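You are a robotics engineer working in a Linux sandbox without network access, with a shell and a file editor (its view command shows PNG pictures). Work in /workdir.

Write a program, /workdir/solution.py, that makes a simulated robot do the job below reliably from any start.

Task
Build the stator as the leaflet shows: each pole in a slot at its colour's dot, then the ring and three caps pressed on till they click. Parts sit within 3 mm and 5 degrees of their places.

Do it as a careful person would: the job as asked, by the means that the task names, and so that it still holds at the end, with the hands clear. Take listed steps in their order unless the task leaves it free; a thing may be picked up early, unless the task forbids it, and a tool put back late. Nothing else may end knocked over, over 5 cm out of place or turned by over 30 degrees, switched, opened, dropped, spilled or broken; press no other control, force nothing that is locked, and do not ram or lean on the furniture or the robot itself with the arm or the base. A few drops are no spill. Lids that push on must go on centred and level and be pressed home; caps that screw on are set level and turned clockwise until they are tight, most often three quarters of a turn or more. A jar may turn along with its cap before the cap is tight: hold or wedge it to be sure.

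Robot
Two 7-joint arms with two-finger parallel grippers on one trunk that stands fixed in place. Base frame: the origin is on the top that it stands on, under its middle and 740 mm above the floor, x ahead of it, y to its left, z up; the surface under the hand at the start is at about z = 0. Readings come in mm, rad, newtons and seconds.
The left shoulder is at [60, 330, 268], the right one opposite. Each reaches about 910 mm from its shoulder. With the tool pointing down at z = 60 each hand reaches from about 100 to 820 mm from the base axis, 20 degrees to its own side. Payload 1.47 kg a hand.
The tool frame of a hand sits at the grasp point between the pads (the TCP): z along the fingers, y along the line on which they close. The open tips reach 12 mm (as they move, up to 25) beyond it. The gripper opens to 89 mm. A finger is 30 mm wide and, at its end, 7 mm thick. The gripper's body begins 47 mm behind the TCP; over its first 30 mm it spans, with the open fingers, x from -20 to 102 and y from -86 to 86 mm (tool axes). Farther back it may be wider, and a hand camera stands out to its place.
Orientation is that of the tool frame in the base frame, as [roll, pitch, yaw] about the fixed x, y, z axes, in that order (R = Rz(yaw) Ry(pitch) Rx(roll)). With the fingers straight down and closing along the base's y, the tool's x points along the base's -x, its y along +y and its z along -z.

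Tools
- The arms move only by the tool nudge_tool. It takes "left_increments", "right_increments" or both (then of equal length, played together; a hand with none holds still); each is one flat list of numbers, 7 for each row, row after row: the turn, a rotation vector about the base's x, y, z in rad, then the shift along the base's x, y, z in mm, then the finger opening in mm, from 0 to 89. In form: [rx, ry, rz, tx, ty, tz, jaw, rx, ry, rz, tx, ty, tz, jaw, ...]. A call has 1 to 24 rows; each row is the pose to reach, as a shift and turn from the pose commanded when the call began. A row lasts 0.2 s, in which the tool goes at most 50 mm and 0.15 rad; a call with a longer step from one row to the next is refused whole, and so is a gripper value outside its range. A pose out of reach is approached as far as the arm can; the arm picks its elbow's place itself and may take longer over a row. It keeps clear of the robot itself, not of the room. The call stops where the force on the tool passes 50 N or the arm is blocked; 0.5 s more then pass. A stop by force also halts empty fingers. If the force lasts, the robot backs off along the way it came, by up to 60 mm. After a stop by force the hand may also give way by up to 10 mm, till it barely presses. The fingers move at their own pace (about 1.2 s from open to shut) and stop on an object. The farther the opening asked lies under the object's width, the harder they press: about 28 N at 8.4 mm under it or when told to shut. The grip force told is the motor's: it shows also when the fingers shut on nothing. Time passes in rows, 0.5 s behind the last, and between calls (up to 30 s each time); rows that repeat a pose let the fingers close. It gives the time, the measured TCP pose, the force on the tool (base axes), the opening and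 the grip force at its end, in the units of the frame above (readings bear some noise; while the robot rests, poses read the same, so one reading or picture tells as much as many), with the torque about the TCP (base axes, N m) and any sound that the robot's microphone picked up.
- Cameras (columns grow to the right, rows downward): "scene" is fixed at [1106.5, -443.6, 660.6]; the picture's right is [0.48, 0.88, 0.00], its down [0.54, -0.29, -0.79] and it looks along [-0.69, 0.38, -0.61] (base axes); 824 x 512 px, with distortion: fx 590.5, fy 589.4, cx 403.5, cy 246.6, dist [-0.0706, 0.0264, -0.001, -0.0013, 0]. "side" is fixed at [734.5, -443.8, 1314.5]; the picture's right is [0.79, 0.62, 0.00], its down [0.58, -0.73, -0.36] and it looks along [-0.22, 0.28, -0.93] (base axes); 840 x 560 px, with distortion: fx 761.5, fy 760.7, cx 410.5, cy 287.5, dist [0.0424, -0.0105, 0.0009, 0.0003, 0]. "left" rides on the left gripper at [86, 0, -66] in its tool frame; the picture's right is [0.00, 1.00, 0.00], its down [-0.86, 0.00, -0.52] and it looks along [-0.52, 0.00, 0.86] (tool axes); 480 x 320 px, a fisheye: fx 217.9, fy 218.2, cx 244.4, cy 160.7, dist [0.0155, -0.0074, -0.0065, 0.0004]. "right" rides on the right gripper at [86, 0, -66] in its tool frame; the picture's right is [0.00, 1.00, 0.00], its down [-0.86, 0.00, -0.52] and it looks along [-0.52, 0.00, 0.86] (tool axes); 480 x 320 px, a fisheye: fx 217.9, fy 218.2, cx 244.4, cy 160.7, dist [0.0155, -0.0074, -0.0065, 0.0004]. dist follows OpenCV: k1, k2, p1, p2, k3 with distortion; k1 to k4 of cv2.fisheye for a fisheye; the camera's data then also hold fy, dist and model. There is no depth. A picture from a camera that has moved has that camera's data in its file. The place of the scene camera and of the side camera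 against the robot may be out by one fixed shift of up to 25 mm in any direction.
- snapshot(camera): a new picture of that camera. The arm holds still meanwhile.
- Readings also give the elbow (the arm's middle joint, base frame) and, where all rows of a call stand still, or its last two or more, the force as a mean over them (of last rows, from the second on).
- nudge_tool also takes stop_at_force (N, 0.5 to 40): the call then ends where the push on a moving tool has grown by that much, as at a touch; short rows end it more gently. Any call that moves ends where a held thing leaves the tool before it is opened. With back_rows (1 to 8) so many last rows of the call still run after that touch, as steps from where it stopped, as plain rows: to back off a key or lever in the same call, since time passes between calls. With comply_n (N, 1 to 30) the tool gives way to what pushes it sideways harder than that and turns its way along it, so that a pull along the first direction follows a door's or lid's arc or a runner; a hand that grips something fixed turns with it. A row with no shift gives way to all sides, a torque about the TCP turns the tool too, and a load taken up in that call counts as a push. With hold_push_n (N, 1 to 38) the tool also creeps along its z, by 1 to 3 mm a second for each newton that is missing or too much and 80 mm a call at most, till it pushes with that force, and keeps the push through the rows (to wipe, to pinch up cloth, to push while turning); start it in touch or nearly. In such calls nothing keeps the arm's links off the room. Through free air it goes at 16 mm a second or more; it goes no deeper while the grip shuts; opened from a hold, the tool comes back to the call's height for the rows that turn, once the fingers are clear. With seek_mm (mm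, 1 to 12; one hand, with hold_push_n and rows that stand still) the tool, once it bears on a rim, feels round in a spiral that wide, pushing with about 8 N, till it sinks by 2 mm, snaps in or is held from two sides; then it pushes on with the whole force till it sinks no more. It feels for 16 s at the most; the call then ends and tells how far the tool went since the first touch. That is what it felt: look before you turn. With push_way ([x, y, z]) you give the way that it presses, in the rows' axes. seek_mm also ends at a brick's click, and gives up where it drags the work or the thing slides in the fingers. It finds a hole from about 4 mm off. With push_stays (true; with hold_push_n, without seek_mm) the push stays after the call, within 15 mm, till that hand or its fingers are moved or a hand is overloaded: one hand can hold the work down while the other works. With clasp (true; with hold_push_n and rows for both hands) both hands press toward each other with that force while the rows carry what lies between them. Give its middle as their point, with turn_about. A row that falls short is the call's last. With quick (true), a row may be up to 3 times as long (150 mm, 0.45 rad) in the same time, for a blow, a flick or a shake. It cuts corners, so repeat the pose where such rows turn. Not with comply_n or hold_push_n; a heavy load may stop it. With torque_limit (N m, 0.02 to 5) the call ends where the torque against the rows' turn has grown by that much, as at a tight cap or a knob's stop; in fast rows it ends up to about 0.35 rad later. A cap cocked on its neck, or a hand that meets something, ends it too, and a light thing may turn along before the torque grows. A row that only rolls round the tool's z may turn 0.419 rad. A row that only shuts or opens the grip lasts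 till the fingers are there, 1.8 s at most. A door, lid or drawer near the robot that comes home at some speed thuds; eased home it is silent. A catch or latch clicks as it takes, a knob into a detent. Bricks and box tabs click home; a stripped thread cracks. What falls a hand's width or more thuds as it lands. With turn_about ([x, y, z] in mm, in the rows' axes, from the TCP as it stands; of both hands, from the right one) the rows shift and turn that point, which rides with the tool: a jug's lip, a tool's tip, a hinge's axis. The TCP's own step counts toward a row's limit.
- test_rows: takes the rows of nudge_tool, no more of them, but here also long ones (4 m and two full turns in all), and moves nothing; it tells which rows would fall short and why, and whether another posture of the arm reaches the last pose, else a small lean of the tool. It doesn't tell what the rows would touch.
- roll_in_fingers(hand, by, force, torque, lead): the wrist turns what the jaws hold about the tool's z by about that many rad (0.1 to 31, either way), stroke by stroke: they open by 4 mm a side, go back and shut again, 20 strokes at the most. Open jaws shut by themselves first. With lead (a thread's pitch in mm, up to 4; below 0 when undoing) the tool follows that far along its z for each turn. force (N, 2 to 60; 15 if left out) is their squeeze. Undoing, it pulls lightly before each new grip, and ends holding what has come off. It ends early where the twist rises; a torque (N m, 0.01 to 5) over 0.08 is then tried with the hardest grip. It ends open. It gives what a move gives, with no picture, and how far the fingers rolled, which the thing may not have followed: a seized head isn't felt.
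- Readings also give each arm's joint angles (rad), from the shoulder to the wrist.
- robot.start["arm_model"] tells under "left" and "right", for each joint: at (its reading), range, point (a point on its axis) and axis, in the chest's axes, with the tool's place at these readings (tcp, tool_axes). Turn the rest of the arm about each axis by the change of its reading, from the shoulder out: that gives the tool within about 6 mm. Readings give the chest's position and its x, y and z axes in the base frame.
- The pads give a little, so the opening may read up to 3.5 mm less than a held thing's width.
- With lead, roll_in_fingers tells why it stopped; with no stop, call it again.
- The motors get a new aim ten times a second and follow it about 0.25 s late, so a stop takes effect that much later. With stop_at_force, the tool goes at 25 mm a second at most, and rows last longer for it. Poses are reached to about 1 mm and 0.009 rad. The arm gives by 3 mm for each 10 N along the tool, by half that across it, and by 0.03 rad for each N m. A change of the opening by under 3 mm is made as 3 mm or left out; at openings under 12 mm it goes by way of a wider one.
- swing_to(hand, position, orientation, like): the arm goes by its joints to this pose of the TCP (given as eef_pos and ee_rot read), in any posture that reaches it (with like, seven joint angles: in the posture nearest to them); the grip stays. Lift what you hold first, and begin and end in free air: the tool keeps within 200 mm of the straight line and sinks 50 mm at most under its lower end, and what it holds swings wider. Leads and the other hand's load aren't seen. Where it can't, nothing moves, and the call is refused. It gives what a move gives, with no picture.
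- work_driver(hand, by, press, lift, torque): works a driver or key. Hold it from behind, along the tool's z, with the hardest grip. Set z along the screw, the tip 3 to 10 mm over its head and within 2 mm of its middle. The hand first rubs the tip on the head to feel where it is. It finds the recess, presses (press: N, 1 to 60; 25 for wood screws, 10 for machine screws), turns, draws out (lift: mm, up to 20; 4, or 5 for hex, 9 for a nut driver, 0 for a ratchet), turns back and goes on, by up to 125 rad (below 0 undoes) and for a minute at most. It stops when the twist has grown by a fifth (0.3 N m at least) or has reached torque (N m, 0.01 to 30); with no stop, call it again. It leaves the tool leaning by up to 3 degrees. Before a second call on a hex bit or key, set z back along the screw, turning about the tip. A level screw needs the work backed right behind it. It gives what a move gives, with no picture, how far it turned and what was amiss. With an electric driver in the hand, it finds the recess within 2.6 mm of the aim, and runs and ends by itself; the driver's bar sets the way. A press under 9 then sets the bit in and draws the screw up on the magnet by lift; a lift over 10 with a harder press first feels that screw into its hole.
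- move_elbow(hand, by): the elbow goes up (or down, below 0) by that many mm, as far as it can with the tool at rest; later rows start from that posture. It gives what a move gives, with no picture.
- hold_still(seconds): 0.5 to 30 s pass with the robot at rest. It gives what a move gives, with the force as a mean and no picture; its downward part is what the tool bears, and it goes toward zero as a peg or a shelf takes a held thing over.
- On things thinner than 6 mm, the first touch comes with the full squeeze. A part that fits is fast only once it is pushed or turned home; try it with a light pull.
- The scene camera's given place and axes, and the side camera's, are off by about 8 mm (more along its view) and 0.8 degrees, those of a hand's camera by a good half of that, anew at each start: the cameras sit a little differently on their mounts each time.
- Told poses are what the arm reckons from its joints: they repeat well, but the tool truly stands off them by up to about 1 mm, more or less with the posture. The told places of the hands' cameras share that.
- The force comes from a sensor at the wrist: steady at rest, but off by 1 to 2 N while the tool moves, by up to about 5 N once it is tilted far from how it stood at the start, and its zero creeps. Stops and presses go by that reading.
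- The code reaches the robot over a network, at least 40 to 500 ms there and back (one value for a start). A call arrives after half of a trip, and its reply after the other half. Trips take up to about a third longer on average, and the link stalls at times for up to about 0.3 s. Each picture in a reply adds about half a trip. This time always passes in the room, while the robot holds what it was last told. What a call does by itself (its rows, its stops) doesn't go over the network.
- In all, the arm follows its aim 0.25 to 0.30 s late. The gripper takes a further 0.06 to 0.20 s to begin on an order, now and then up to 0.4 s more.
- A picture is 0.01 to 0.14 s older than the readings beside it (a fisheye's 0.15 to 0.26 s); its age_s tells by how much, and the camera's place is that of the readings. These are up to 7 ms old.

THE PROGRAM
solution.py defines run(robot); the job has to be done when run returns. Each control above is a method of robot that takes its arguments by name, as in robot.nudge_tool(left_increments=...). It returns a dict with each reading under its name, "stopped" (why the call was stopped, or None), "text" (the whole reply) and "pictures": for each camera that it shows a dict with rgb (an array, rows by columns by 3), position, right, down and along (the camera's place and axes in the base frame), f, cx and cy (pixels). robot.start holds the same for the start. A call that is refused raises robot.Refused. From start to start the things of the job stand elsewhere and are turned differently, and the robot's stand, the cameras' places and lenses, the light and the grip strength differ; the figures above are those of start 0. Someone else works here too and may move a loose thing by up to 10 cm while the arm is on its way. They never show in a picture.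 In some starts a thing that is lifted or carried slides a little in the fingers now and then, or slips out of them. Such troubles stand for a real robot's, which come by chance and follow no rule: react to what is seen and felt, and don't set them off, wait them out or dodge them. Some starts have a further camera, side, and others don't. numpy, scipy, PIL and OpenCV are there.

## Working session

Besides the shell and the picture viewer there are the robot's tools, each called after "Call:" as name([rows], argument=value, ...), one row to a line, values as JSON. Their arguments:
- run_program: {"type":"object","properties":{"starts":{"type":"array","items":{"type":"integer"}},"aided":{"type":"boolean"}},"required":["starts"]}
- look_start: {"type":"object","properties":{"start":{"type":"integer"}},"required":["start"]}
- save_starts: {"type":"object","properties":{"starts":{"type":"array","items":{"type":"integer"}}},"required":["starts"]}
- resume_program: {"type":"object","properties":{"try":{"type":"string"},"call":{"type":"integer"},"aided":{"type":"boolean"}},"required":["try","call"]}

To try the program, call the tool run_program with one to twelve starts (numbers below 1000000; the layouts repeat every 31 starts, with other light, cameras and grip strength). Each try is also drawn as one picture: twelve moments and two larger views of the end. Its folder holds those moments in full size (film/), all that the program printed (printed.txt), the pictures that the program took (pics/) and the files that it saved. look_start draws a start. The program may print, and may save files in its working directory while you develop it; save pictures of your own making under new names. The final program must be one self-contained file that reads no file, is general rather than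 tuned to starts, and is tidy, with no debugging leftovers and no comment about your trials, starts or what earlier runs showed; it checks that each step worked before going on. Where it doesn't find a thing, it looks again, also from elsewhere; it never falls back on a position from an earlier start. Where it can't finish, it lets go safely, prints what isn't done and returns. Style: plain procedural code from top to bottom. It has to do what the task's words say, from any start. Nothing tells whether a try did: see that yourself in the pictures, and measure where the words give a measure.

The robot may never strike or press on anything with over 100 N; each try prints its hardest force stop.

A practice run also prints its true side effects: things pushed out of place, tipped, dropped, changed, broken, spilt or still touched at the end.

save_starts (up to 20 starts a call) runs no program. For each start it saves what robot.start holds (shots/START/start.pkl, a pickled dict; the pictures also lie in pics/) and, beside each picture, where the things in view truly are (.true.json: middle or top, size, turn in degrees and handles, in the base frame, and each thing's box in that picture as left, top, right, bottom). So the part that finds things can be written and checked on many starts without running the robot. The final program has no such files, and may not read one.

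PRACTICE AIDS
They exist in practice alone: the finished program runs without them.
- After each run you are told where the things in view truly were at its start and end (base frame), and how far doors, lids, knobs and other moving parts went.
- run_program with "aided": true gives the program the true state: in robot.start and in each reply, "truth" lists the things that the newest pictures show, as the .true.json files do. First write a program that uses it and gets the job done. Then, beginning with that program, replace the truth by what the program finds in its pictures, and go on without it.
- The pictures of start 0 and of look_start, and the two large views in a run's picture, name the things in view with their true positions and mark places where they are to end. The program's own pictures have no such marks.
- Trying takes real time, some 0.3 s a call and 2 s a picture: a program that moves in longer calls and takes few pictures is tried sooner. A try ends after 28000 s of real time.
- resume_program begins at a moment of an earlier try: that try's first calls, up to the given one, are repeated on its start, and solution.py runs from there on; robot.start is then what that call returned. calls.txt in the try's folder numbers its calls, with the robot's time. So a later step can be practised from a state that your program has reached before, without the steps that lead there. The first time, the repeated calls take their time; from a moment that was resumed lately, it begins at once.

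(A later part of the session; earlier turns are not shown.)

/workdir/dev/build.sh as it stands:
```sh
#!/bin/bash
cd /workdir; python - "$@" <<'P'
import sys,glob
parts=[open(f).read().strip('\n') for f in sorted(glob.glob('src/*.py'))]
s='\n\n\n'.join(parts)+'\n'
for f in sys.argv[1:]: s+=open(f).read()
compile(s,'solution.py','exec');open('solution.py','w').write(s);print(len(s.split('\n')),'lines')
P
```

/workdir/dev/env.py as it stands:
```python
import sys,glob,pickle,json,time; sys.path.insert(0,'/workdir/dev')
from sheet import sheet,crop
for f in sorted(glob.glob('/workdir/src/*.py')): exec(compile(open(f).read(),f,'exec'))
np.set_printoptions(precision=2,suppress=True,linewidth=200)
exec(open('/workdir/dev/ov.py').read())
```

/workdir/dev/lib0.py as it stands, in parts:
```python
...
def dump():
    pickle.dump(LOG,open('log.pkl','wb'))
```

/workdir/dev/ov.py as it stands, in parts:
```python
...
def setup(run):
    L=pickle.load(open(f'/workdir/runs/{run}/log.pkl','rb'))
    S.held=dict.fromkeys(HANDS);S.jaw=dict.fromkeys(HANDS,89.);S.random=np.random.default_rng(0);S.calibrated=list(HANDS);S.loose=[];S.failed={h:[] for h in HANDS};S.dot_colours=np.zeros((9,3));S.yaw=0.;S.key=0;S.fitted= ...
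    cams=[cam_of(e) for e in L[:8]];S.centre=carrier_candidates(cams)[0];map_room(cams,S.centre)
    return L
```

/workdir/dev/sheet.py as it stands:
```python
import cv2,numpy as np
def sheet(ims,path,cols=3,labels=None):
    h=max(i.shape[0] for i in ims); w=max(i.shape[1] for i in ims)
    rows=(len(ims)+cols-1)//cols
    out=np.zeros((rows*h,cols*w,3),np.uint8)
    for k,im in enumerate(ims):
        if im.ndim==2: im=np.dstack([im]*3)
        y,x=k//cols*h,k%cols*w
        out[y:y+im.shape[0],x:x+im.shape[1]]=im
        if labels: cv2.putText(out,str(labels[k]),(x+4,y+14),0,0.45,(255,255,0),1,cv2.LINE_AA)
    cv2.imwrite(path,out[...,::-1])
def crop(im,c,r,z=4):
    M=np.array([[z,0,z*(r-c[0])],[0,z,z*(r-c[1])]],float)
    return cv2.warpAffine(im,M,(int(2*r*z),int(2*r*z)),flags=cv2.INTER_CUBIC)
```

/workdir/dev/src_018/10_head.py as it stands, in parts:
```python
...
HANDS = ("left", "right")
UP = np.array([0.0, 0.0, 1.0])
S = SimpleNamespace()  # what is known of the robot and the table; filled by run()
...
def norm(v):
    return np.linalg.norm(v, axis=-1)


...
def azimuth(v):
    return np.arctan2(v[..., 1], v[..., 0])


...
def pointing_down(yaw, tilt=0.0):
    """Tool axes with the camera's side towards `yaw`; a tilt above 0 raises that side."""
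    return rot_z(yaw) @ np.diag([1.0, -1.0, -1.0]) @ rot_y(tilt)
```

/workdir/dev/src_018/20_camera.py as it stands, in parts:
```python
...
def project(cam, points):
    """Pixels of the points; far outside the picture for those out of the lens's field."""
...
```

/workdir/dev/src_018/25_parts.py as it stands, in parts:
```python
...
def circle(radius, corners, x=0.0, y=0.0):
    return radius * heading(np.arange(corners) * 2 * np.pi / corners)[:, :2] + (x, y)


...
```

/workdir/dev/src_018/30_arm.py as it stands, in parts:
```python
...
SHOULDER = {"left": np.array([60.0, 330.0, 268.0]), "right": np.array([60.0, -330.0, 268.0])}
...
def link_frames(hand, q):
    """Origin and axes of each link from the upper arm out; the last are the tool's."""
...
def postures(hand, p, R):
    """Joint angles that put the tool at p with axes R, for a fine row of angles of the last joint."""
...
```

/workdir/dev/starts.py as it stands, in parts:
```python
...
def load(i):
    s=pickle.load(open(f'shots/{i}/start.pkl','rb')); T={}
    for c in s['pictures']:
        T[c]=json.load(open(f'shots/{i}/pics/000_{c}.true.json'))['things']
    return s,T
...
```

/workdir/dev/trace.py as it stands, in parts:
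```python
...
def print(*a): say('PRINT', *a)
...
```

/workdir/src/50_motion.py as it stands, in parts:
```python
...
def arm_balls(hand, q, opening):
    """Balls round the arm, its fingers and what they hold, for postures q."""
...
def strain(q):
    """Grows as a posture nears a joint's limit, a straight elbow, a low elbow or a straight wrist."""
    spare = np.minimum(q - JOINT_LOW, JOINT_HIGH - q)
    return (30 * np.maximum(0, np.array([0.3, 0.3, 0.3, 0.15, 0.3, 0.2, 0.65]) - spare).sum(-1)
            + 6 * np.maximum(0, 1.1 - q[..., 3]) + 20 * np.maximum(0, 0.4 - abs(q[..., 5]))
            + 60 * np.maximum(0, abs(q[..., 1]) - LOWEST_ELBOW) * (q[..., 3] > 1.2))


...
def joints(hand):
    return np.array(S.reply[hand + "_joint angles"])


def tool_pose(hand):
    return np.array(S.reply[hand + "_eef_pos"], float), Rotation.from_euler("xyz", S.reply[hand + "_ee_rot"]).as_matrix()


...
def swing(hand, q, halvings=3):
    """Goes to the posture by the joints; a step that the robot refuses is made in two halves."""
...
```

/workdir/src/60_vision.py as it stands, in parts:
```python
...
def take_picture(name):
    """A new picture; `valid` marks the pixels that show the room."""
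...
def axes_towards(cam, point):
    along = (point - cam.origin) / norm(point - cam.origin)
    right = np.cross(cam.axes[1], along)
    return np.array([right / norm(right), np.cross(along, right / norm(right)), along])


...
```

View /workdir/view/walls.png

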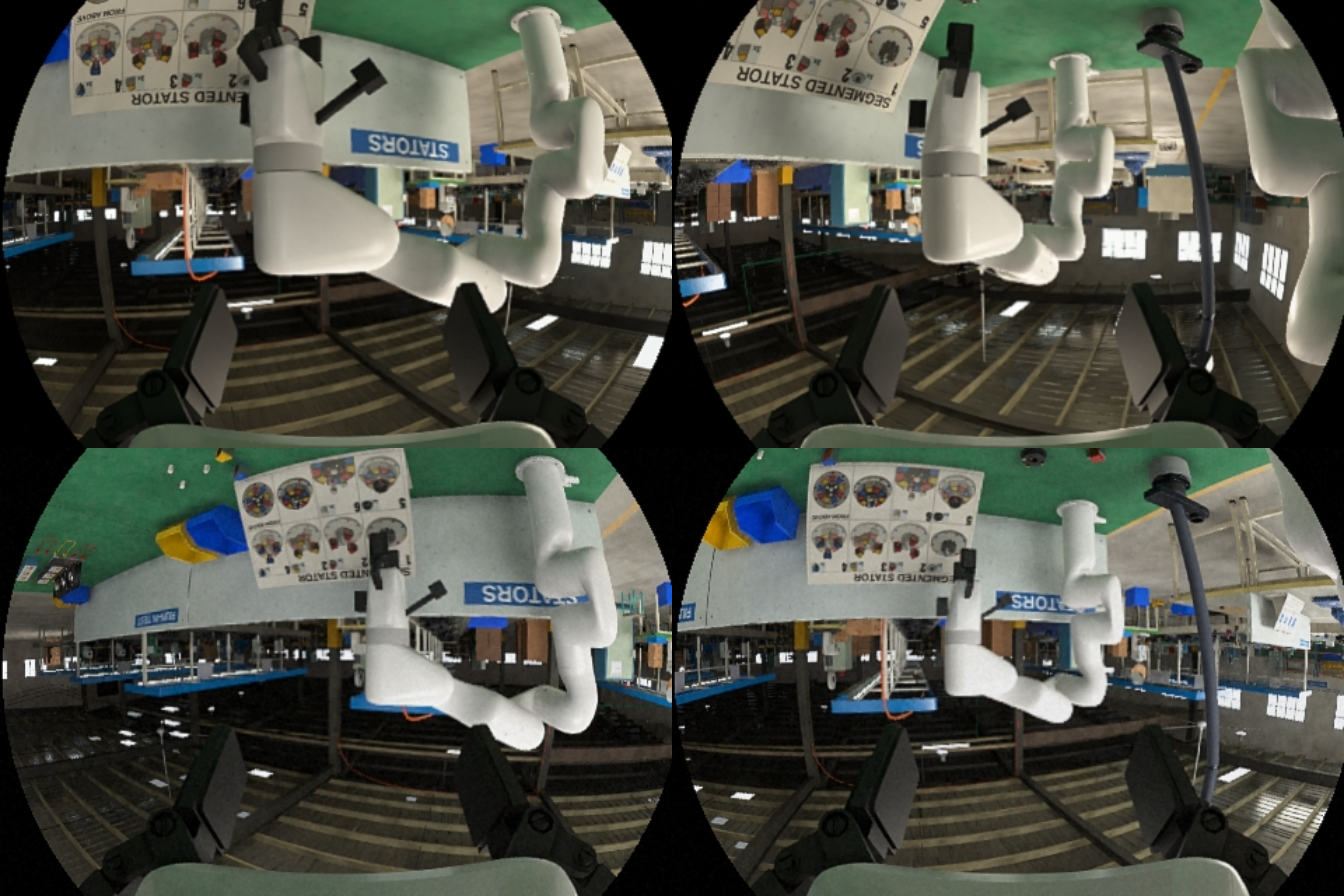

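```bash
cd /workdir; cat > dev/t51.py <<'E'
exec(open('dev/env.py').read())
import os,re
done={}
for d in sorted(glob.glob('runs/0*_start*/log.pkl'))[::-1]:
    run=d.split('/')[1]; i=int(run.split('start')[1])
    if i%31 in done and run[:3]<'021': continue
    try: L=setup(run)
    except Exception as e: continue
    if len(L)<30: continue
    done[i%31]=1
    T={}
    for c in ('scene','side'):
        f=f'shots/{i%31}/pics/000_{c}.true.json'
        if os.path.exists(f):
            for t in json.load(open(f))['things']: T[t['name']]=t
    for e in L[:40]:
        for t in e['truth'] or []:
            if 'bin' in t['name'] or 'leaf' in t['name']: T.setdefault(t['name'],t)
    n,dw=S.wall
    out=[f"{k[:6]} gap {dw-np.array(t['centre'])@n:.0f} dyaw {(np.degrees(azimuth(n))-t['yaw'])%180-90:.1f} {t['size'][:2]}" for k,t in sorted(T.items()) if 'bin' in k or 'leaf' in k]
    print(run,f'az {np.degrees(azimuth(n)):.1f} d {dw:.0f} shoulder {dw-SHOULDER["left"]@n:.0f}',out)
E
python dev/t51.py | cut -c1-220
```

```text
021_start8 az 87.5 d 473 shoulder 141 ['blue s gap 81 dyaw -4.5 [134.0, 200.0]', 'stator gap 132 dyaw 4.5 [420.0, 193.0]']
021_start6 az 0.5 d 671 shoulder 608 ['blue s gap 119 dyaw -1.5 [134.0, 200.0]', 'stator gap 153 dyaw -10.5 [420.0, 193.0]', 'yellow gap 121 dyaw 3.5 [134.0, 200.0]']
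021_start5 az 0.5 d 838 shoulder 775 ['stator gap 191 dyaw 0.5 [420.0, 193.0]']
021_start4 az 43.5 d 620 shoulder 350 ['blue s gap 94 dyaw -3.5 [134.0, 200.0]', 'stator gap 158 dyaw -3.5 [420.0, 193.0]']
021_start3 az -0.5 d 774 shoulder 717 ['blue s gap 118 dyaw -2.5 [134.0, 200.0]', 'stator gap 150 dyaw -7.5 [420.0, 193.0]']
021_start29 az -0.5 d 827 shoulder 769 ['blue s gap 120 dyaw -2.5 [134.0, 200.0]', 'stator gap 214 dyaw -0.5 [420.0, 193.0]']
021_start27 az 90.5 d 476 shoulder 146 ['stator gap 174 dyaw 3.5 [420.0, 193.0]']
021_start23 az 91.5 d 416 shoulder 88 ['stator gap 223 dyaw -4.5 [420.0, 193.0]']
021_start19 az 44.0 d 617 shoulder 344 ['stator gap 147 dyaw -1.0 [420.0, 193.0]']
021_start18 az 44.5 d 628 shoulder 354 ['blue s gap 116 dyaw -2.5 [134.0, 200.0]', 'stator gap 181 dyaw -3.5 [420.0, 193.0]']
021_start17 az 44.0 d 643 shoulder 370 ['blue s gap 123 dyaw -3.0 [134.0, 200.0]', 'stator gap 178 dyaw -2.0 [420.0, 193.0]']
021_start13 az 88.5 d 474 shoulder 142 ['blue s gap 96 dyaw -3.5 [134.0, 200.0]', 'stator gap 135 dyaw 11.5 [420.0, 193.0]']
018_start26 az 0.5 d 724 shoulder 662 ['blue s gap 122 dyaw -1.5 [134.0, 200.0]', 'stator gap 160 dyaw -6.5 [420.0, 193.0]']
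018_start24 az -0.5 d 779 shoulder 722 ['blue s gap 122 dyaw -2.5 [134.0, 200.0]', 'stator gap 219 dyaw 1.5 [420.0, 193.0]']
018_start22 az 0.5 d 832 shoulder 769 ['blue s gap 128 dyaw -1.5 [134.0, 200.0]', 'stator gap 198 dyaw -1.5 [420.0, 193.0]']
018_start20 az 0.5 d 783 shoulder 720 ['blue s gap 130 dyaw -1.5 [134.0, 200.0]', 'stator gap 193 dyaw 7.5 [420.0, 193.0]']
018_start15 az 0.5 d 829 shoulder 766 ['blue s gap 125 dyaw -1.5 [134.0, 200.0]', 'stator gap 206 dyaw 0.5 [420.0, 193.0]']
018_start1 az 89.5 d 487 shoulder 157 ['stator gap 187 dyaw 7.5 [420.0, 193.0]']
013_start7 az 91.5 d 467 shoulder 138 ['stator gap 171 dyaw 18.5 [420.0, 193.0]']
013_start2 az -0.5 d 820 shoulder 763 ['blue s gap 114 dyaw -2.5 [134.0, 200.0]', 'stator gap 177 dyaw -4.5 [420.0, 193.0]', 'yellow gap 113 dyaw 2.5 [134.0, 200.0]']
013_start11 az -0.5 d 824 shoulder 767 ['blue s gap 118 dyaw -2.5 [134.0, 200.0]', 'stator gap 189 dyaw -1.5 [420.0, 193.0]', 'yellow gap 116 dyaw 2.5 [134.0, 200.0]']
013_start0 az 92.5 d 465 shoulder 138 ['stator gap 156 dyaw 6.5 [420.0, 193.0]']
011_start12 az 45.0 d 580 shoulder 304 ['blue s gap 124 dyaw -2.0 [134.0, 200.0]', 'stator gap 175 dyaw -8.0 [420.0, 193.0]']
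```

```bash
cd /workdir; cat > dev/exp13.py <<'E'


def run(robot):
    S.robot, S.reply, S.random = robot, robot.start, np.random.default_rng(0)
    S.aim, S.settled, S.clicks = {hand: tool_pose(hand) for hand in HANDS}, True, 0
    S.jaw, S.held, S.mount = dict.fromkeys(HANDS, 70.0), dict.fromkeys(HANDS), dict.fromkeys(HANDS, np.zeros(6))
    import pickle
    pics = [vars(take_picture(n)) for n in ('scene', 'side')]
    for p, yaw in (((560, -330, 480), 2.0), ((300, -250, 520), 1.4)):
        R = pointing_down(yaw + np.pi, -1.1)
        q = postures('right', np.array(p, float), R)
        q = q[np.argmin(strain(q) + 0.4 * norm(q - joints('right')))]
        try: swing('right', q)
        except Setback as e: print(e)
        cam = take_picture('right'); pics.append(vars(cam))
    pickle.dump((pics, joints('left')), open('pics.pkl', 'wb'))
E
dev/build.sh dev/exp13.py; sed -n 317,321p runs/021_start18/calls.txt | cut -c1-200
```

```text
1701 lines
317 516.8 s swing_to
318 518.5 s swing_to
319 524.7 s nudge_tool
320 525.8 s hold_still
321 527.7 s nudge_tool
```

Call:
resume_program(try="021_start18", call=319, aided=true)

```text
start 18: the program crashed; ended at 525 s after 2 calls; force stops 0; side effects: st pole4 is still touched; picture: runs/023_start18/film.png
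truly, at the start (base frame, mm): stator carrier middle [372.0, -172.0, 32.0], turned -130.0 degrees; red stator pole middle [214.0, -309.0, 19.0], turned 10.0 degrees; yellow stator pole middle [572.0, -234.0, 19.0], turned -99.0 degrees; blue stator pole middle [204.0, -186.0, 19.0], turned 39.0 degrees; red stator pole middle [521.0, -288.0, 19.0], turned -151.0 degrees; yellow stator pole middle [385.0, 20.0, 19.0], turned -94.0 degrees; blue stator pole middle [369.0, -359.0, 19.0], turned -31.0 degrees; red stator pole middle [226.0, -18.0, 19.0], turned -71.0 degrees; yellow stator pole middle [201.0, -103.0, 19.0], turned 47.0 degrees; blue stator pole middle [632.0, -266.0, 19.0], turned 24.0 degrees; connection ring middle [421.0, 91.0, 14.0], turned -133.0 degrees; masking cap middle [608.0, -360.0, 9.0], turned 88.0 degrees; masking cap middle [720.0, -442.0, 9.0], turned 26.0 degrees; masking cap middle [703.0, -376.0, 9.0], turned 104.0 degrees; stator leaflet middle [669.0, -44.0, 133.0], turned -42.0 degrees
truly, at the end (base frame, mm): stator carrier middle [373.0, -172.0, 32.0], turned -130.0 degrees; red stator pole middle [342.0, -145.0, 31.0], turned 140.0 degrees; yellow stator pole middle [394.0, -208.0, 31.0], turned -60.0 degrees; blue stator pole middle [204.0, -186.0, 19.0], turned 39.0 degrees; red stator pole middle [366.0, -213.0, 31.0], turned -100.0 degrees; yellow stator pole middle [219.0, 141.0, 40.0], turned 177.0 degrees; blue stator pole middle [369.0, -359.0, 19.0], turned -31.0 degrees; red stator pole middle [414.0, -158.0, 31.0], turned 20.0 degrees; yellow stator pole middle [395.0, -136.0, 31.0], turned 59.0 degrees; blue stator pole middle [632.0, -266.0, 19.0], turned 24.0 degrees; connection ring middle [421.0, 91.0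, 14.0], turned -133.0 degrees; masking cap middle [608.0, -360.0, 9.0], turned 88.0 degrees; masking cap middle [720.0, -442.0, 9.0], turned 26.0 degrees; masking cap middle [703.0, -376.0, 9.0], turned 104.0 degrees; stator leaflet middle [669.0, -44.0, 133.0], turned -42.0 degrees
Traceback (most recent call last):
  File "solution.py", line 1696, in run
    q = q[np.argmin(strain(q) + 0.4 * norm(q - joints('right')))]
          ~~~~~~~~~^^^^^^^^^^^^^^^^^^^^^^^^^^^^^^^^^^^^^^^^^^^^^
ValueError: attempt to get argmin of an empty sequence
```

```bash
cd /workdir; sed -i 's/(((560, -330, 480), 2.0), ((300, -250, 520), 1.4))/(((480, -330, 480), 1.9), ((330, -230, 480), 1.2))/' dev/exp13.py; dev/build.sh dev/exp13.py; ls runs/023_start18/pics
```

```text
1701 lines
364_scene.json
364_scene.png
365_side.json
365_side.png
```

Call:
resume_program(try="021_start18", call=319, aided=true)

```text
start 18: the program ran to its end; ended at 532 s after 8 calls; force stops 0; side effects: st pole4 is still touched; picture: runs/024_start18/film.png
truly, at the start (base frame, mm): stator carrier middle [372.0, -172.0, 32.0], turned -130.0 degrees; red stator pole middle [214.0, -309.0, 19.0], turned 10.0 degrees; yellow stator pole middle [572.0, -234.0, 19.0], turned -99.0 degrees; blue stator pole middle [204.0, -186.0, 19.0], turned 39.0 degrees; red stator pole middle [521.0, -288.0, 19.0], turned -151.0 degrees; yellow stator pole middle [385.0, 20.0, 19.0], turned -94.0 degrees; blue stator pole middle [369.0, -359.0, 19.0], turned -31.0 degrees; red stator pole middle [226.0, -18.0, 19.0], turned -71.0 degrees; yellow stator pole middle [201.0, -103.0, 19.0], turned 47.0 degrees; blue stator pole middle [632.0, -266.0, 19.0], turned 24.0 degrees; connection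 ring middle [421.0, 91.0, 14.0], turned -133.0 degrees; masking cap middle [608.0, -360.0, 9.0], turned 88.0 degrees; masking cap middle [720.0, -442.0, 9.0], turned 26.0 degrees; masking cap middle [703.0, -376.0, 9.0], turned 104.0 degrees; stator leaflet middle [669.0, -44.0, 133.0], turned -42.0 degrees
truly, at the end (base frame, mm): stator carrier middle [373.0, -172.0, 32.0], turned -130.0 degrees; red stator pole middle [342.0, -145.0, 31.0], turned 140.0 degrees; yellow stator pole middle [394.0, -208.0, 31.0], turned -60.0 degrees; blue stator pole middle [204.0, -186.0, 19.0], turned 39.0 degrees; red stator pole middle [366.0, -213.0, 31.0], turned -100.0 degrees; yellow stator pole middle [219.0, 141.0, 40.0], turned 177.0 degrees; blue stator pole middle [369.0, -359.0, 19.0], turned -31.0 degrees; red stator pole middle [414.0, -158.0, 31.0], turned 20.0 degrees; yellow stator pole middle [395.0, -136.0, 31.0], turned 59.0 degrees; blue stator pole middle [632.0, -266.0, 19.0], turned 24.0 degrees; connection ring middle [421.0, 91.0, 14.0], turned -133.0 degrees; masking cap middle [608.0, -360.0, 9.0], turned 88.0 degrees; masking cap middle [720.0, -442.0, 9.0], turned 26.0 degrees; masking cap middle [703.0, -376.0, 9.0], turned 104.0 degrees
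```

```bash
cd /workdir; python - <<'E'
exec(open('dev/env.py').read())
setup('021_start18')
pics,q=pickle.load(open('runs/024_start18/pics.pkl','rb'));print(q)
ims=[]
for c in pics:
    cam=SimpleNamespace(**c); z=700/cam.rgb.shape[1]*(1.4 if cam.fisheye else 1); im=cv2.resize(cam.rgb,None,fx=z,fy=z)
    for b in arm_balls('left',q,29)[:19]:
        ax=axes_towards(cam,b[:3]); px=project(cam,b[:3]+circle(b[3],30)@ax[:2])*z
        if px.min()>-900: cv2.polylines(im,[np.int32(px)],True,(255,0,0),1)
    n,d=S.wall; t=np.cross(UP,n)
    for h in (0,360):
        px=project(cam,n*d+np.linspace(-600,600,60)[:,None]*t+h*UP)*z
        for p in px: cv2.circle(im,tuple(np.int32(p)),2,(255,255,0),-1)
    ims.append(im[:470,:700] if not cam.fisheye else im[:470,140:840])
sheet(ims,'view/walls.png',2)
E
```

```text
[ 2.56 -0.85 -2.08  2.27 -0.2   1.38 -2.37]
```

View /workdir/view/walls.png

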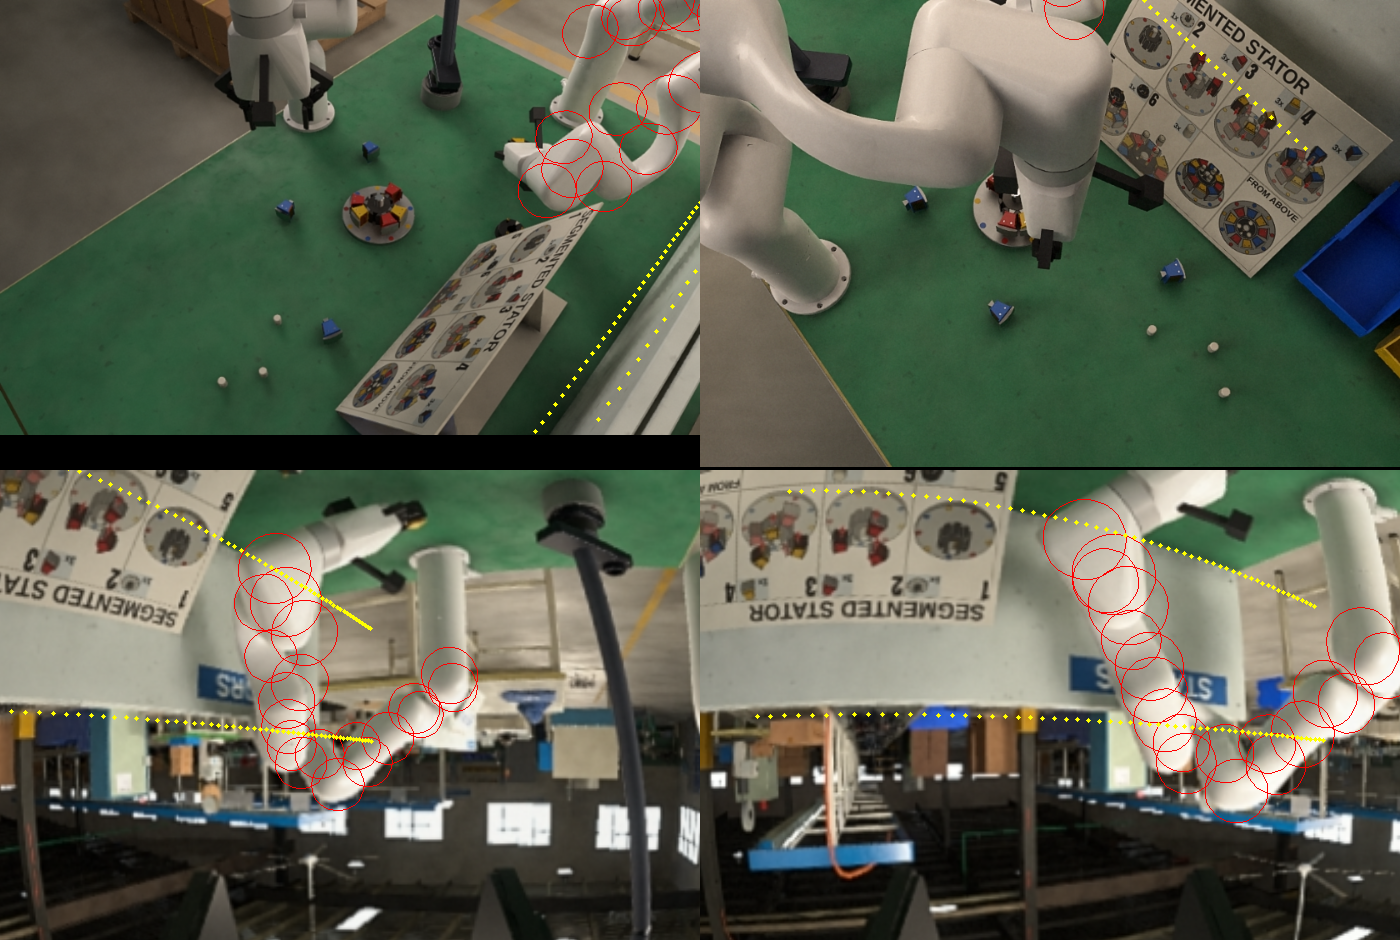

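```bash
cd /workdir; cat > dev/t52.py <<'E'
exec(open('dev/env.py').read())
import os
rows=[]
for d in sorted(glob.glob('runs/0*_start*/calls.pkl')):
    run=d.split('/')[1]
    try: L=setup(run)
    except Exception as e: continue
    if len(L)<30: continue
    n,dw=S.wall; t=np.cross(n,UP)
    C=pickle.load(open(d,'rb'))
    for h in HANDS:
        q=np.array([c[4][h+'_joint angles'] for c in C]); hit=np.array([('blocked' in (c[4]['stopped'] or '') and h in c[4]['stopped']) for c in C])
        b=arm_balls(h,q,70); g=dw-b[...,:3]@n-b[...,3]
        for k in np.flatnonzero(hit): print(run,C[k][0],C[k][4]['stopped'][8:70],'ball',np.argmin(g[k]),b[k,np.argmin(g[k])].round(),g[k].min().round())
        for lo,hi in ((0,250),(250,300),(300,370),(370,430),(430,900)):
            m=(b[...,2]>lo)&(b[...,2]<=hi)&~hit[:,None]
            if m.any():
                gg=np.where(m,g,999); k=np.unravel_index(np.argmin(gg),gg.shape)
                if gg[k]<62: rows.append((lo,round(gg[k]),run,C[k[0]][0],h,int(k[1]),b[k][:3].round().tolist()))
for lo in (0,250,300,370,430):
    for r in sorted(r for r in rows if r[0]==lo)[:9]: print(r)
E
python dev/t52.py
```

```text
018_start13 270 (left hand): the arm was blocked (upper arm on something outsi ball 8 [330. 413. 372.  50.] 3.0
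018_start13 299 (left hand): the arm was blocked; the commanded pose is now th ball 5 [165. 395. 462.  48.] 27.0
021_start18 319 in row 6 (left hand): the arm was blocked (forearm on somethin ball 9 [363. 394. 396.  46.] 47.0
021_start23 432 (left hand): the arm was blocked (upper arm on something outsi ball 1 [115. 364. 268.  52.] 3.0
021_start23 825 (left hand): the arm was blocked (upper arm on something outsi ball 1 [116. 362. 268.  52.] 5.0
021_start23 840 (left hand): the arm was blocked (upper arm on something outsi ball 1 [116. 363. 268.  52.] 5.0
021_start27 873 (left hand): the arm was blocked (upper arm on something outsi ball 6 [ 95. 397. 485.  48.] 32.0
(0, 26, '021_start27', 647, 'left', 33, [-161.0, 424.0, 210.0])
(0, 33, '018_start18', 487, 'left', 29, [377.0, 432.0, 186.0])
(0, 41, '021_start3', 965, 'left', 32, [722.0, 584.0, 245.0])
(0, 48, '021_start3', 3554, 'right', 25, [700.0, -209.0, 247.0])
(250, -28, '021_start23', 28, 'left', 0, [47.0, 394.0, 268.0])
(250, 19, '018_start13', 271, 'left', 2, [131.0, 403.0, 279.0])
(250, 19, '018_start18', 355, 'left', 32, [287.0, 552.0, 291.0])
(250, 21, '013_start0', 276, 'left', 0, [56.0, 395.0, 268.0])
(250, 21, '013_start7', 460, 'left', 0, [60.0, 395.0, 268.0])
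(250, 22, '012_start0', 109, 'left', 0, [52.0, 394.0, 268.0])
(250, 24, '018_start8', 49, 'left', 0, [62.0, 395.0, 268.0])
(250, 24, '021_start8', 49, 'left', 0, [59.0, 395.0, 268.0])
(250, 26, '021_start13', 266, 'left', 0, [55.0, 395.0, 268.0])
(300, -10, '021_start23', 1, 'left', 2, [80.0, 380.0, 356.0])
(300, 14, '018_start18', 355, 'left', 33, [292.0, 544.0, 327.0])
(300, 18, '018_start13', 271, 'left', 6, [271.0, 402.0, 324.0])
(300, 23, '021_start3', 1311, 'left', 32, [737.0, 353.0, 349.0])
(300, 30, '021_start27', 790, 'left', 2, [123.0, 398.0, 312.0])
(300, 34, '013_start0', 149, 'left', 2, [39.0, 385.0, 352.0])
(300, 34, '021_start8', 1, 'left', 2, [64.0, 388.0, 353.0])
(300, 35, '018_start8', 1, 'left', 2, [64.0, 388.0, 353.0])
(300, 36, '012_start0', 108, 'left', 2, [42.0, 384.0, 354.0])
(370, 3, '018_start13', 271, 'left', 8, [330.0, 412.0, 371.0])
(370, 22, '021_start3', 1311, 'left', 33, [731.0, 346.0, 385.0])
(370, 23, '018_start18', 487, 'left', 18, [385.0, 403.0, 382.0])
(370, 30, '021_start27', 647, 'left', 16, [-78.0, 401.0, 407.0])
(370, 34, '018_start1', 1, 'left', 4, [21.0, 401.0, 418.0])
(370, 36, '012_start0', 1, 'left', 4, [32.0, 379.0, 429.0])
(370, 36, '013_start0', 1, 'left', 4, [32.0, 378.0, 429.0])
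(370, 37, '021_start13', 579, 'left', 4, [48.0, 384.0, 429.0])
(370, 45, '021_start23', 28, 'left', 4, [7.0, 319.0, 429.0])
(430, -22, '018_start1', 2, 'left', 7, [61.0, 459.0, 540.0])
(430, -10, '021_start23', 10, 'left', 7, [83.0, 379.0, 564.0])
(430, -2, '018_start13', 1, 'left', 7, [77.0, 424.0, 553.0])
(430, -2, '021_start13', 1, 'left', 7, [77.0, 424.0, 553.0])
(430, 3, '013_start0', 2, 'left', 7, [81.0, 416.0, 556.0])
(430, 4, '012_start0', 2, 'left', 7, [80.0, 416.0, 556.0])
(430, 12, '018_start8', 1, 'left', 7, [42.0, 410.0, 558.0])
(430, 12, '021_start8', 1, 'left', 7, [42.0, 410.0, 558.0])
(430, 17, '021_start27', 1, 'left', 7, [43.0, 409.0, 558.0])
```

```bash
cd /workdir; python - <<'E'
exec(open('dev/env.py').read())
for run,ns in (('021_start27',(872,873)),('021_start18',(318,319)),('018_start13',(298,299))):
    setup(run); n,dw=S.wall
    for c in pickle.load(open(f'runs/{run}/calls.pkl','rb')):
        if c[0] in ns:
            k=c[2]; print(run,c[0],c[1],{a:np.round(b[-7:] if 'incr' in a else b,2).tolist() for a,b in k.items() if a!='hand'}, len(k.get('left_increments',[]))//7, c[4]['clock'])
            for name,q in (('like',k.get('like')),('got',c[4]['left_joint angles'])):
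                if q is not None:
                    b=arm_balls('left',np.array(q),70); g=dw-b[:,:3]@n-b[:,3]; print('   ',name,np.round(q,2),g[:14].round(), 'n in upper/fore frame', n@link_frames('left',np.array(q))[1][1], n@link_frames('left',np.array(q))[2][1])
E
```

```text
021_start27 872 swing_to {'position': [198.08, 117.52, 337.22], 'like': [1.97, -0.38, -0.6, 2.04, -0.34, 2.03, -1.5], 'orientation': [2.55, 0.16, -2.97]} 0 1520.8
    like [ 1.97 -0.38 -0.6   2.04 -0.34  2.03 -1.5 ] [120.  68.  88.  48.  36.  33.  41.  38.  52. 116. 124. 190. 244. 305.] n in upper/fore frame [-0.93  0.15  0.34] [ 0.11  0.15 -0.98]
    got [ 1.9  -0.37 -0.55  2.04 -0.33  2.02 -1.53] [116.  73.  84.  51.  37.  33.  42.  38.  53. 116. 125. 191. 244. 304.] n in upper/fore frame [-0.92  0.17  0.34] [ 0.12  0.17 -0.98]
021_start27 873 swing_to {'position': [172.97, 138.14, 398.64], 'like': [2.67, -0.74, -0.71, 1.98, -0.55, 2.4, -1.48], 'orientation': [2.51, 0.14, 2.79]} 0 1523.8
    like [ 2.67 -0.74 -0.71  1.98 -0.55  2.4  -1.48] [153.  36. 116.  27.  43.  56.  33.  73.  32. 129. 106. 180. 228. 307.] n in upper/fore frame [-0.83 -0.46  0.3 ] [ 0.05 -0.46 -0.88]
    got [ 2.19 -0.45 -0.61  1.98 -0.41  2.15 -1.55] [133.  56.  96.  37.  34.  35.  32.  44.  38. 115. 111. 183. 238. 308.] n in upper/fore frame [-0.93 -0.07  0.35] [ 0.04 -0.07 -1.  ]
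021_start18 318 swing_to {'position': [230.74, 139.5, 160.0], 'like': [2.31, -0.74, -1.74, 2.25, -0.05, 1.62, -2.3], 'orientation': [3.14, -1.04, 3.1]} 0 518.5
    like [ 2.31 -0.74 -1.74  2.25 -0.05  1.62 -2.3 ] [298. 305. 242. 248. 187. 131. 167.  64. 129.  60.  96.  91. 107.  95.] n in upper/fore frame [0.17 0.72 0.68] [-0.63  0.72 -0.29]
    got [ 2.3  -0.79 -1.72  2.25 -0.07  1.62 -2.26] [297. 306. 238. 245. 181. 124. 158.  56. 118.  52.  86.  83. 100.  91.] n in upper/fore frame [0.17 0.68 0.71] [-0.66  0.68 -0.32]
021_start18 319 nudge_tool {'left_increments': [-0.0, 0.0, -0.0, 0.0, 0.0, -117.05, 0.0], 'stop_at_force': 8} 7 524.7
    got [ 2.56 -0.86 -2.08  2.27 -0.2   1.38 -2.37] [314. 289. 249. 229. 176. 118. 151.  49. 108.  47.  80.  81. 101.  92.] n in upper/fore frame [0.15 0.66 0.74] [-0.66  0.66 -0.36]
018_start13 298 swing_to {'position': [366.67, -100.69, 376.82], 'like': [1.96, -0.35, -0.91, 2.01, -0.24, 0.85, 0.45], 'orientation': [2.87, -0.44, -0.61]} 0 659.0
    like [ 1.96 -0.35 -0.91  2.01 -0.24  0.85  0.45] [114.  68.  84.  49.  37.  24.  48.  21.  64.  95. 119. 169. 217. 255.] n in upper/fore frame [-0.82  0.48  0.32] [ 0.06  0.48 -0.87]
    got [ 2.03 -0.39 -0.96  2.01 -0.31  0.86  0.5 ] [118.  64.  85.  43.  33.  20.  42.  15.  56.  89. 111. 163. 212. 253.] n in upper/fore frame [-0.82  0.45  0.34] [ 0.04  0.45 -0.89]
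018_start13 299 swing_to {'position': [273.17, -197.81, 374.32], 'like': [2.57, -0.59, -1.28, 2.03, -0.23, 0.62, 0.81], 'orientation': [2.39, -0.17, -0.4]} 0 660.4
    like [ 2.57 -0.59 -1.28  2.03 -0.23  0.62  0.81] [145.  37. 108.  25.  38.  35.  45.  41.  60. 120. 131. 195. 248. 305.] n in upper/fore frame [-0.93  0.21  0.31] [ 0.13  0.21 -0.97]
    got [ 2.38 -0.48 -1.17  2.01 -0.2   0.71  0.68] [136.  45. 100.  30.  35.  27.  43.  29.  57. 106. 122. 181. 233. 284.] n in upper/fore frame [-0.89  0.31  0.33] [ 0.08  0.31 -0.95]
```

```bash
cd /workdir; awk '/==== ring/{c++} c>=1' runs/021_start27/trace.txt | cut -c1-170 | grep -v "hardest press\|REFUSED\|locate_carrier" | head -75; awk '/==== blue 5/{c++} c==0' runs/021_start17/trace.txt | tail -32 | cut -c1-200
```

```text
 413 install -> ==== ring 0 clock 718.3 cpu 78
 420 match_part -> cap [861.1  43.7   9. ] y4.4 up1.0 mis0.33 mk0.0 li1.50 mask[862, 43, 9]y-71t0
 420 pick_up left cost 14.7 index None tilt 50>50 [-10.   -0.   19.8]
 430 match_part -> cap [861.8  44.    9. ] y-10.1 up1.0 mis0.22 mk0.0 li1.50 mask[862, 43, 9]y-71t0
 432 match_part -> cap [862.   43.9   9. ] y8.7 up1.0 mis0.14 mk0.0 li1.50 mask[862, 43, 9]y-71t0
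 436 pick_up -> held [-9.7 -0.  19.8] w12.8 clock 756.3
 436 set_down left [380. -20.   0.] cost 6.1
 440    . swing {} [780.4 201.3 349.3] [-0.4, 0.1, -0.3] 0.0 761.9  the held thing left the  ['heard: thud']
 440 PRINT cap: stopped (left hand): the held thing left the tool; the commanded pose is now the measured one; trying again.
 446 match_part -> cap [797.4 103.1   9. ] y1.6 up1.0 mis0.35 mk0.0 li1.50 mask[798, 102, 9]y155t0
 446 pick_up left cost 8.4 index None tilt 34>34 [-9.  -0.  19.8]
 451 match_part -> cap [797.3 103.3   9. ] y2.6 up1.0 mis0.20 mk0.0 li1.50 mask[798, 102, 9]y155t0
 453 match_part -> cap [797.6 103.2   9. ] y-4.1 up1.0 mis0.13 mk0.0 li1.48 mask[798, 102, 9]y155t0
 457 pick_up -> held [-8.6 -0.  19.7] w12.8 clock 792.9
 457 set_down left [ 300. -100.    0.] cost 4.0
 469 match_part -> cap [300.7 -99.1   9. ] y3.5 up1.0 mis0.26 mk0.0 li1.32 mask[301, -100, 9]y164t0
 469 pick_up right cost 2.8 index 1 tilt 0>0 [ 0.  0. 21.]
 475 match_part -> cap [ 300.  -100.8    9. ] y0.2 up1.0 mis0.22 mk0.0 li1.39 mask[301, -100, 9]y164t0
 477 match_part -> cap [ 299.8 -100.3    9. ] y-4.2 up1.0 mis0.22 mk0.0 li1.26 mask[301, -100, 9]y164t0
 481 pick_up -> held [ 0.1  0.  20.7] w12.8 clock 833.8
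 490    . nudge {'hold_push_n': 16} [535.1 -54.2  91. ] [-8.6, -4.5, 16.8] 12.8 847.7  ['heard: snap']
 498 install -> ==== cap 1 clock 861.2 cpu 91
 504 match_part -> cap [896.9 115.4   9. ] y8.7 up1.0 mis0.49 mk0.0 li1.49 mask[899, 115, 9]y-166t0
 507 match_part -> cap [897.1 115.2   9. ] y11.5 up1.0 mis0.50 mk0.0 li1.49 mask[899, 115, 9]y-166t0
 507 pick_up left cost 16.5 index None tilt 50>50 [-10.   -0.   19.8]
 512 match_part -> cap [897.8 116.    9. ] y0.3 up1.0 mis0.19 mk0.0 li1.50 mask[899, 115, 9]y-166t0
 514 match_part -> cap [897.8 115.9   9. ] y-3.6 up1.0 mis0.19 mk0.0 li1.50 mask[899, 115, 9]y-166t0
 519 pick_up -> held [-10.1  -0.   20.1] w12.8 clock 897.4
 519 set_down left [400.  40.   0.] cost 6.6
 534 match_part -> cap [399.8  38.2   9. ] y0.2 up1.0 mis0.22 mk0.0 li1.34 mask[401, 39, 9]y131t0
 534 pick_up right cost 2.6 index 2 tilt 0>0 [ 0.  0. 21.]
 538 match_part -> cap [399.8  38.2   9. ] y-3.6 up1.0 mis0.26 mk0.0 li1.30 mask[401, 39, 9]y131t0
 540 match_part -> cap [400.1  38.4   9. ] y-11.2 up1.0 mis0.29 mk0.0 li1.18 mask[401, 39, 9]y131t0
 545 pick_up -> held [ 0.3  0.  20.7] w12.8 clock 941.1
 553    . nudge {'hold_push_n': 8, 'seek_mm': 2} [563.5 -70.7  91. ] [-0.6, -0.4, -0.6] 12.8 954.1  it sank and bears again, ['the right : [-0.2, -0.3, -0.9]', 'heard: sn
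 560 install -> ==== cap 2 clock 964.6 cpu 99
 567 match_part -> cap NONE at [578.4  65.5  11. ] blue[562, -14, 31]y81t0
 571 match_part -> cap NONE at [ 443.  -163.9   11. ] red [534, -91, 31]y-120t0
 574 match_part -> cap NONE at [755.3 154.7  11. ] mask[816, 239, 9]y114t180
 574 PRINT cap: no hand gets a view of the place; trying again.
 581 match_part -> cap NONE at [385.2 212.9  11. ] stat[590, 307, 133]y-3t0
 587 match_part -> cap NONE at [ 330.4 -312.1   11. ] red [534, -91, 31]y-120t0
 593 match_part -> cap NONE at [122.5  97.3  11. ] yell[516, -40, 31]y161t0
 599 match_part -> cap NONE at [370.6 225.6  11. ] stat[590, 307, 133]y-3t0
 605 match_part -> cap NONE at [ 162.  -298.6   11. ] blue[516, -69, 31]y-160t0
 612 match_part -> cap NONE at [-13.7  75.5  11. ] yell[516, -40, 31]y161t0
 625 match_part -> cap NONE at [138.5 308.3  11. ] stat[590, 307, 133]y-3t0
 631 PRINT cap: the left arm has taken another posture than was asked; trying again.
 637 PRINT cap: there is no free way for the right arm; trying again.
 648 match_part -> cap [ -8.5 311.1   6.5] y158.3 up0.0 mis0.22 mk1.0 li0.36 yell[-35, 660, 50]y177t0
 655 PRINT cap: there is no free way for the left arm; trying again.
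 657 PRINT cap: there is no free way for the left arm; trying again.
 661 PRINT cap: the right arm has taken another posture than was asked; trying again.
 662 search_table cap
 665 PRINT No look from there: there is no free way for the left arm.
 688 PRINT cap: there is no free way for the right arm; trying again.
 689 search_table cap
 694 match_part -> cap [ 533.6 -408.8    6.5] y-90.0 up0.0 mis0.40 mk0.1 li1.44 yell[562, -95, 31]y-79t0
 697 match_part -> cap [ 551.6 -408.1    6.5] y91.4 up0.0 mis0.60 mk0.0 li1.50 yell[562, -95, 31]y-79t0
 697 pick_up right cost 6.2 index None tilt -8>60 [-4.  -0.  22.3]
 701 match_part -> cap [ 569.4 -414.9    6.5] y91.2 up0.0 mis0.02 mk0.0 li1.50 yell[562, -95, 31]y-79t0
 701 PRINT cap: the part is no longer where it was; trying again.
 705 match_part -> cap [ 551.8 -417.     6.5] y19.2 up0.0 mis0.16 mk0.0 li1.50 yell[562, -95, 31]y-79t0
 708 match_part -> cap [ 538.6 -405.2    6.5] y-92.2 up0.0 mis0.17 mk0.0 li1.50 yell[562, -95, 31]y-79t0
 708 pick_up right cost 8.7 index None tilt -8>60 [-4.  -0.  22.3]
 716 match_part -> cap [ 520.4 -422.2    6.5] y-90.4 up0.0 mis0.02 mk0.0 li1.50 yell[562, -95, 31]y-79t0
 716 PRINT cap: the part is no longer where it was; trying again.
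 721 match_part -> cap NONE at [ 538.6 -405.2   15. ] yell[562, -95, 31]y-79t0
 721 search_table cap
 732 PRINT No look from there: the left arm cannot swing there (it found no way there; nothing moved).
 738 PRINT cap: no hand gets a view of the place; trying again.
 738 search_table cap
 762 PRINT cap: no hand gets a view of the place; trying again.
 762 search_table cap
 781 match_part -> cap NONE at [ 182.7 -277.6   11. ] blue[516, -69, 31]y-160t0
 718 plan_pinch -> right cost 27.1 [ 379.7 -278.6   76. ] open 64
 724 PRINT blue pole: the fingers shut on nothing; trying again.
 731 match_part -> blue [217.3 -10.3  19. ] y-100.5 up1.0 mis0.15 mk1.0 li0.94 blue[217, -11, 19]y-100t0
 731 pick_up left cost 3.8 index 2 tilt 0>0 [ 0.   1.1 37.5]
 735 match_part -> blue [217.6 -10.4  19. ] y-100.6 up1.0 mis0.20 mk0.9 li1.05 blue[217, -11, 19]y-100t0
 737 match_part -> blue [217.8 -10.6  19. ] y-100.8 up1.0 mis0.26 mk1.0 li1.09 blue[217, -11, 19]y-100t0
 742 pick_up -> held [ 0.5  1.1 38. ] w23.7 clock 1419.7
 751 locate_carrier -> True [341.3, -235.78] -9.22 stat[342, -236, 32]y-39t0
 753 locate_carrier -> True [341.34, -235.22] -9.32 stat[342, -236, 32]y-39t0
 757    . nudge {'hold_push_n': 8, 'seek_mm': 2} [ 354.6 -194.9   74.8] [-0.4, 0.1, 1.4] 23.7 1447.8  it sank and bears again, ['the left : [-0.3, 0.5, -16.6]']
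 764 install -> ==== blue 2 clock 1459.3 cpu 198
 771 match_part -> blue [ 692.2 -270.9   19. ] y-81.0 up1.0 mis0.12 mk0.7 li0.89 blue[693, -270, 19]y-81t0
 771 pick_up right cost 4.7 index 8 tilt 0>0 [ 0.  -1.1 37.5]
 775 match_part -> blue [ 692.2 -270.7   19. ] y-81.1 up1.0 mis0.09 mk0.9 li0.96 blue[693, -270, 19]y-81t0
 777 match_part -> blue [ 692.2 -271.3   19. ] y-81.1 up1.0 mis0.14 mk1.0 li0.99 blue[693, -270, 19]y-81t0
 781    . nudge {} [ 692.  -272.6  138.7] [0.4, -0.1, -0.8] 0.0 1489.6  the held thing left the  []
 781 PRINT blue pole: stopped in row 5 (right hand): the held thing left the tool; the commanded pose is now the measured one; trying again.
 787 match_part -> blue [ 663.5 -255.9   13.3] y-144.2 up0.0 mis0.24 mk0.6 li0.93 blue[662, -255, 13]y-144t90
 790 match_part -> blue [ 661.3 -253.7   13.3] y-143.7 up-0.0 mis0.25 mk1.0 li0.85 blue[662, -255, 13]y-144t90
 790 pick_up right cost 5.0 index None tilt -8>60 [ 3.   0.  13.8]
 794 match_part -> blue [ 661.5 -254.1   13.3] y-143.7 up-0.0 mis0.29 mk1.0 li0.82 blue[662, -255, 13]y-144t90
 796 match_part -> blue [ 661.6 -254.    13.3] y-144.0 up-0.0 mis0.33 mk1.0 li0.93 blue[662, -255, 13]y-144t90
 801 pick_up -> held [ 2.3  0.  14.1] w38.7 clock 1529.0
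 801 set_down right [320. 160.   0.] cost 8.6
 815 match_part -> blue [321.3 159.3  19. ] y-126.4 up1.0 mis0.07 mk1.0 li0.91 blue[322, 159, 19]y-126t0
 815 pick_up left cost 3.5 index 5 tilt 0>0 [ 0.  -1.1 37.5]
 819 match_part -> blue [321.3 159.4  19. ] y-126.8 up1.0 mis0.08 mk1.0 li0.86 blue[322, 159, 19]y-126t0
 821 match_part -> blue [320.9 159.7  19. ] y-126.7 up1.0 mis0.11 mk1.0 li0.95 blue[322, 159, 19]y-126t0
 825 pick_up -> held [-0.2 -1.1 37.7] w23.7 clock 1581.5
 832 locate_carrier -> True [341.36, -235.87] -9.21 stat[342, -236, 32]y-39t0
 834 locate_carrier -> True [341.46, -235.72] -9.20 stat[342, -236, 32]y-39t0
 837    . nudge {'hold_push_n': 8, 'seek_mm': 2} [ 297.3 -244.2   75. ] [0.2, 1.3, 0.3] 23.7 1606.4  it sank and bears again, ['the left : [-1.7, 0.5, -15.9]']
```

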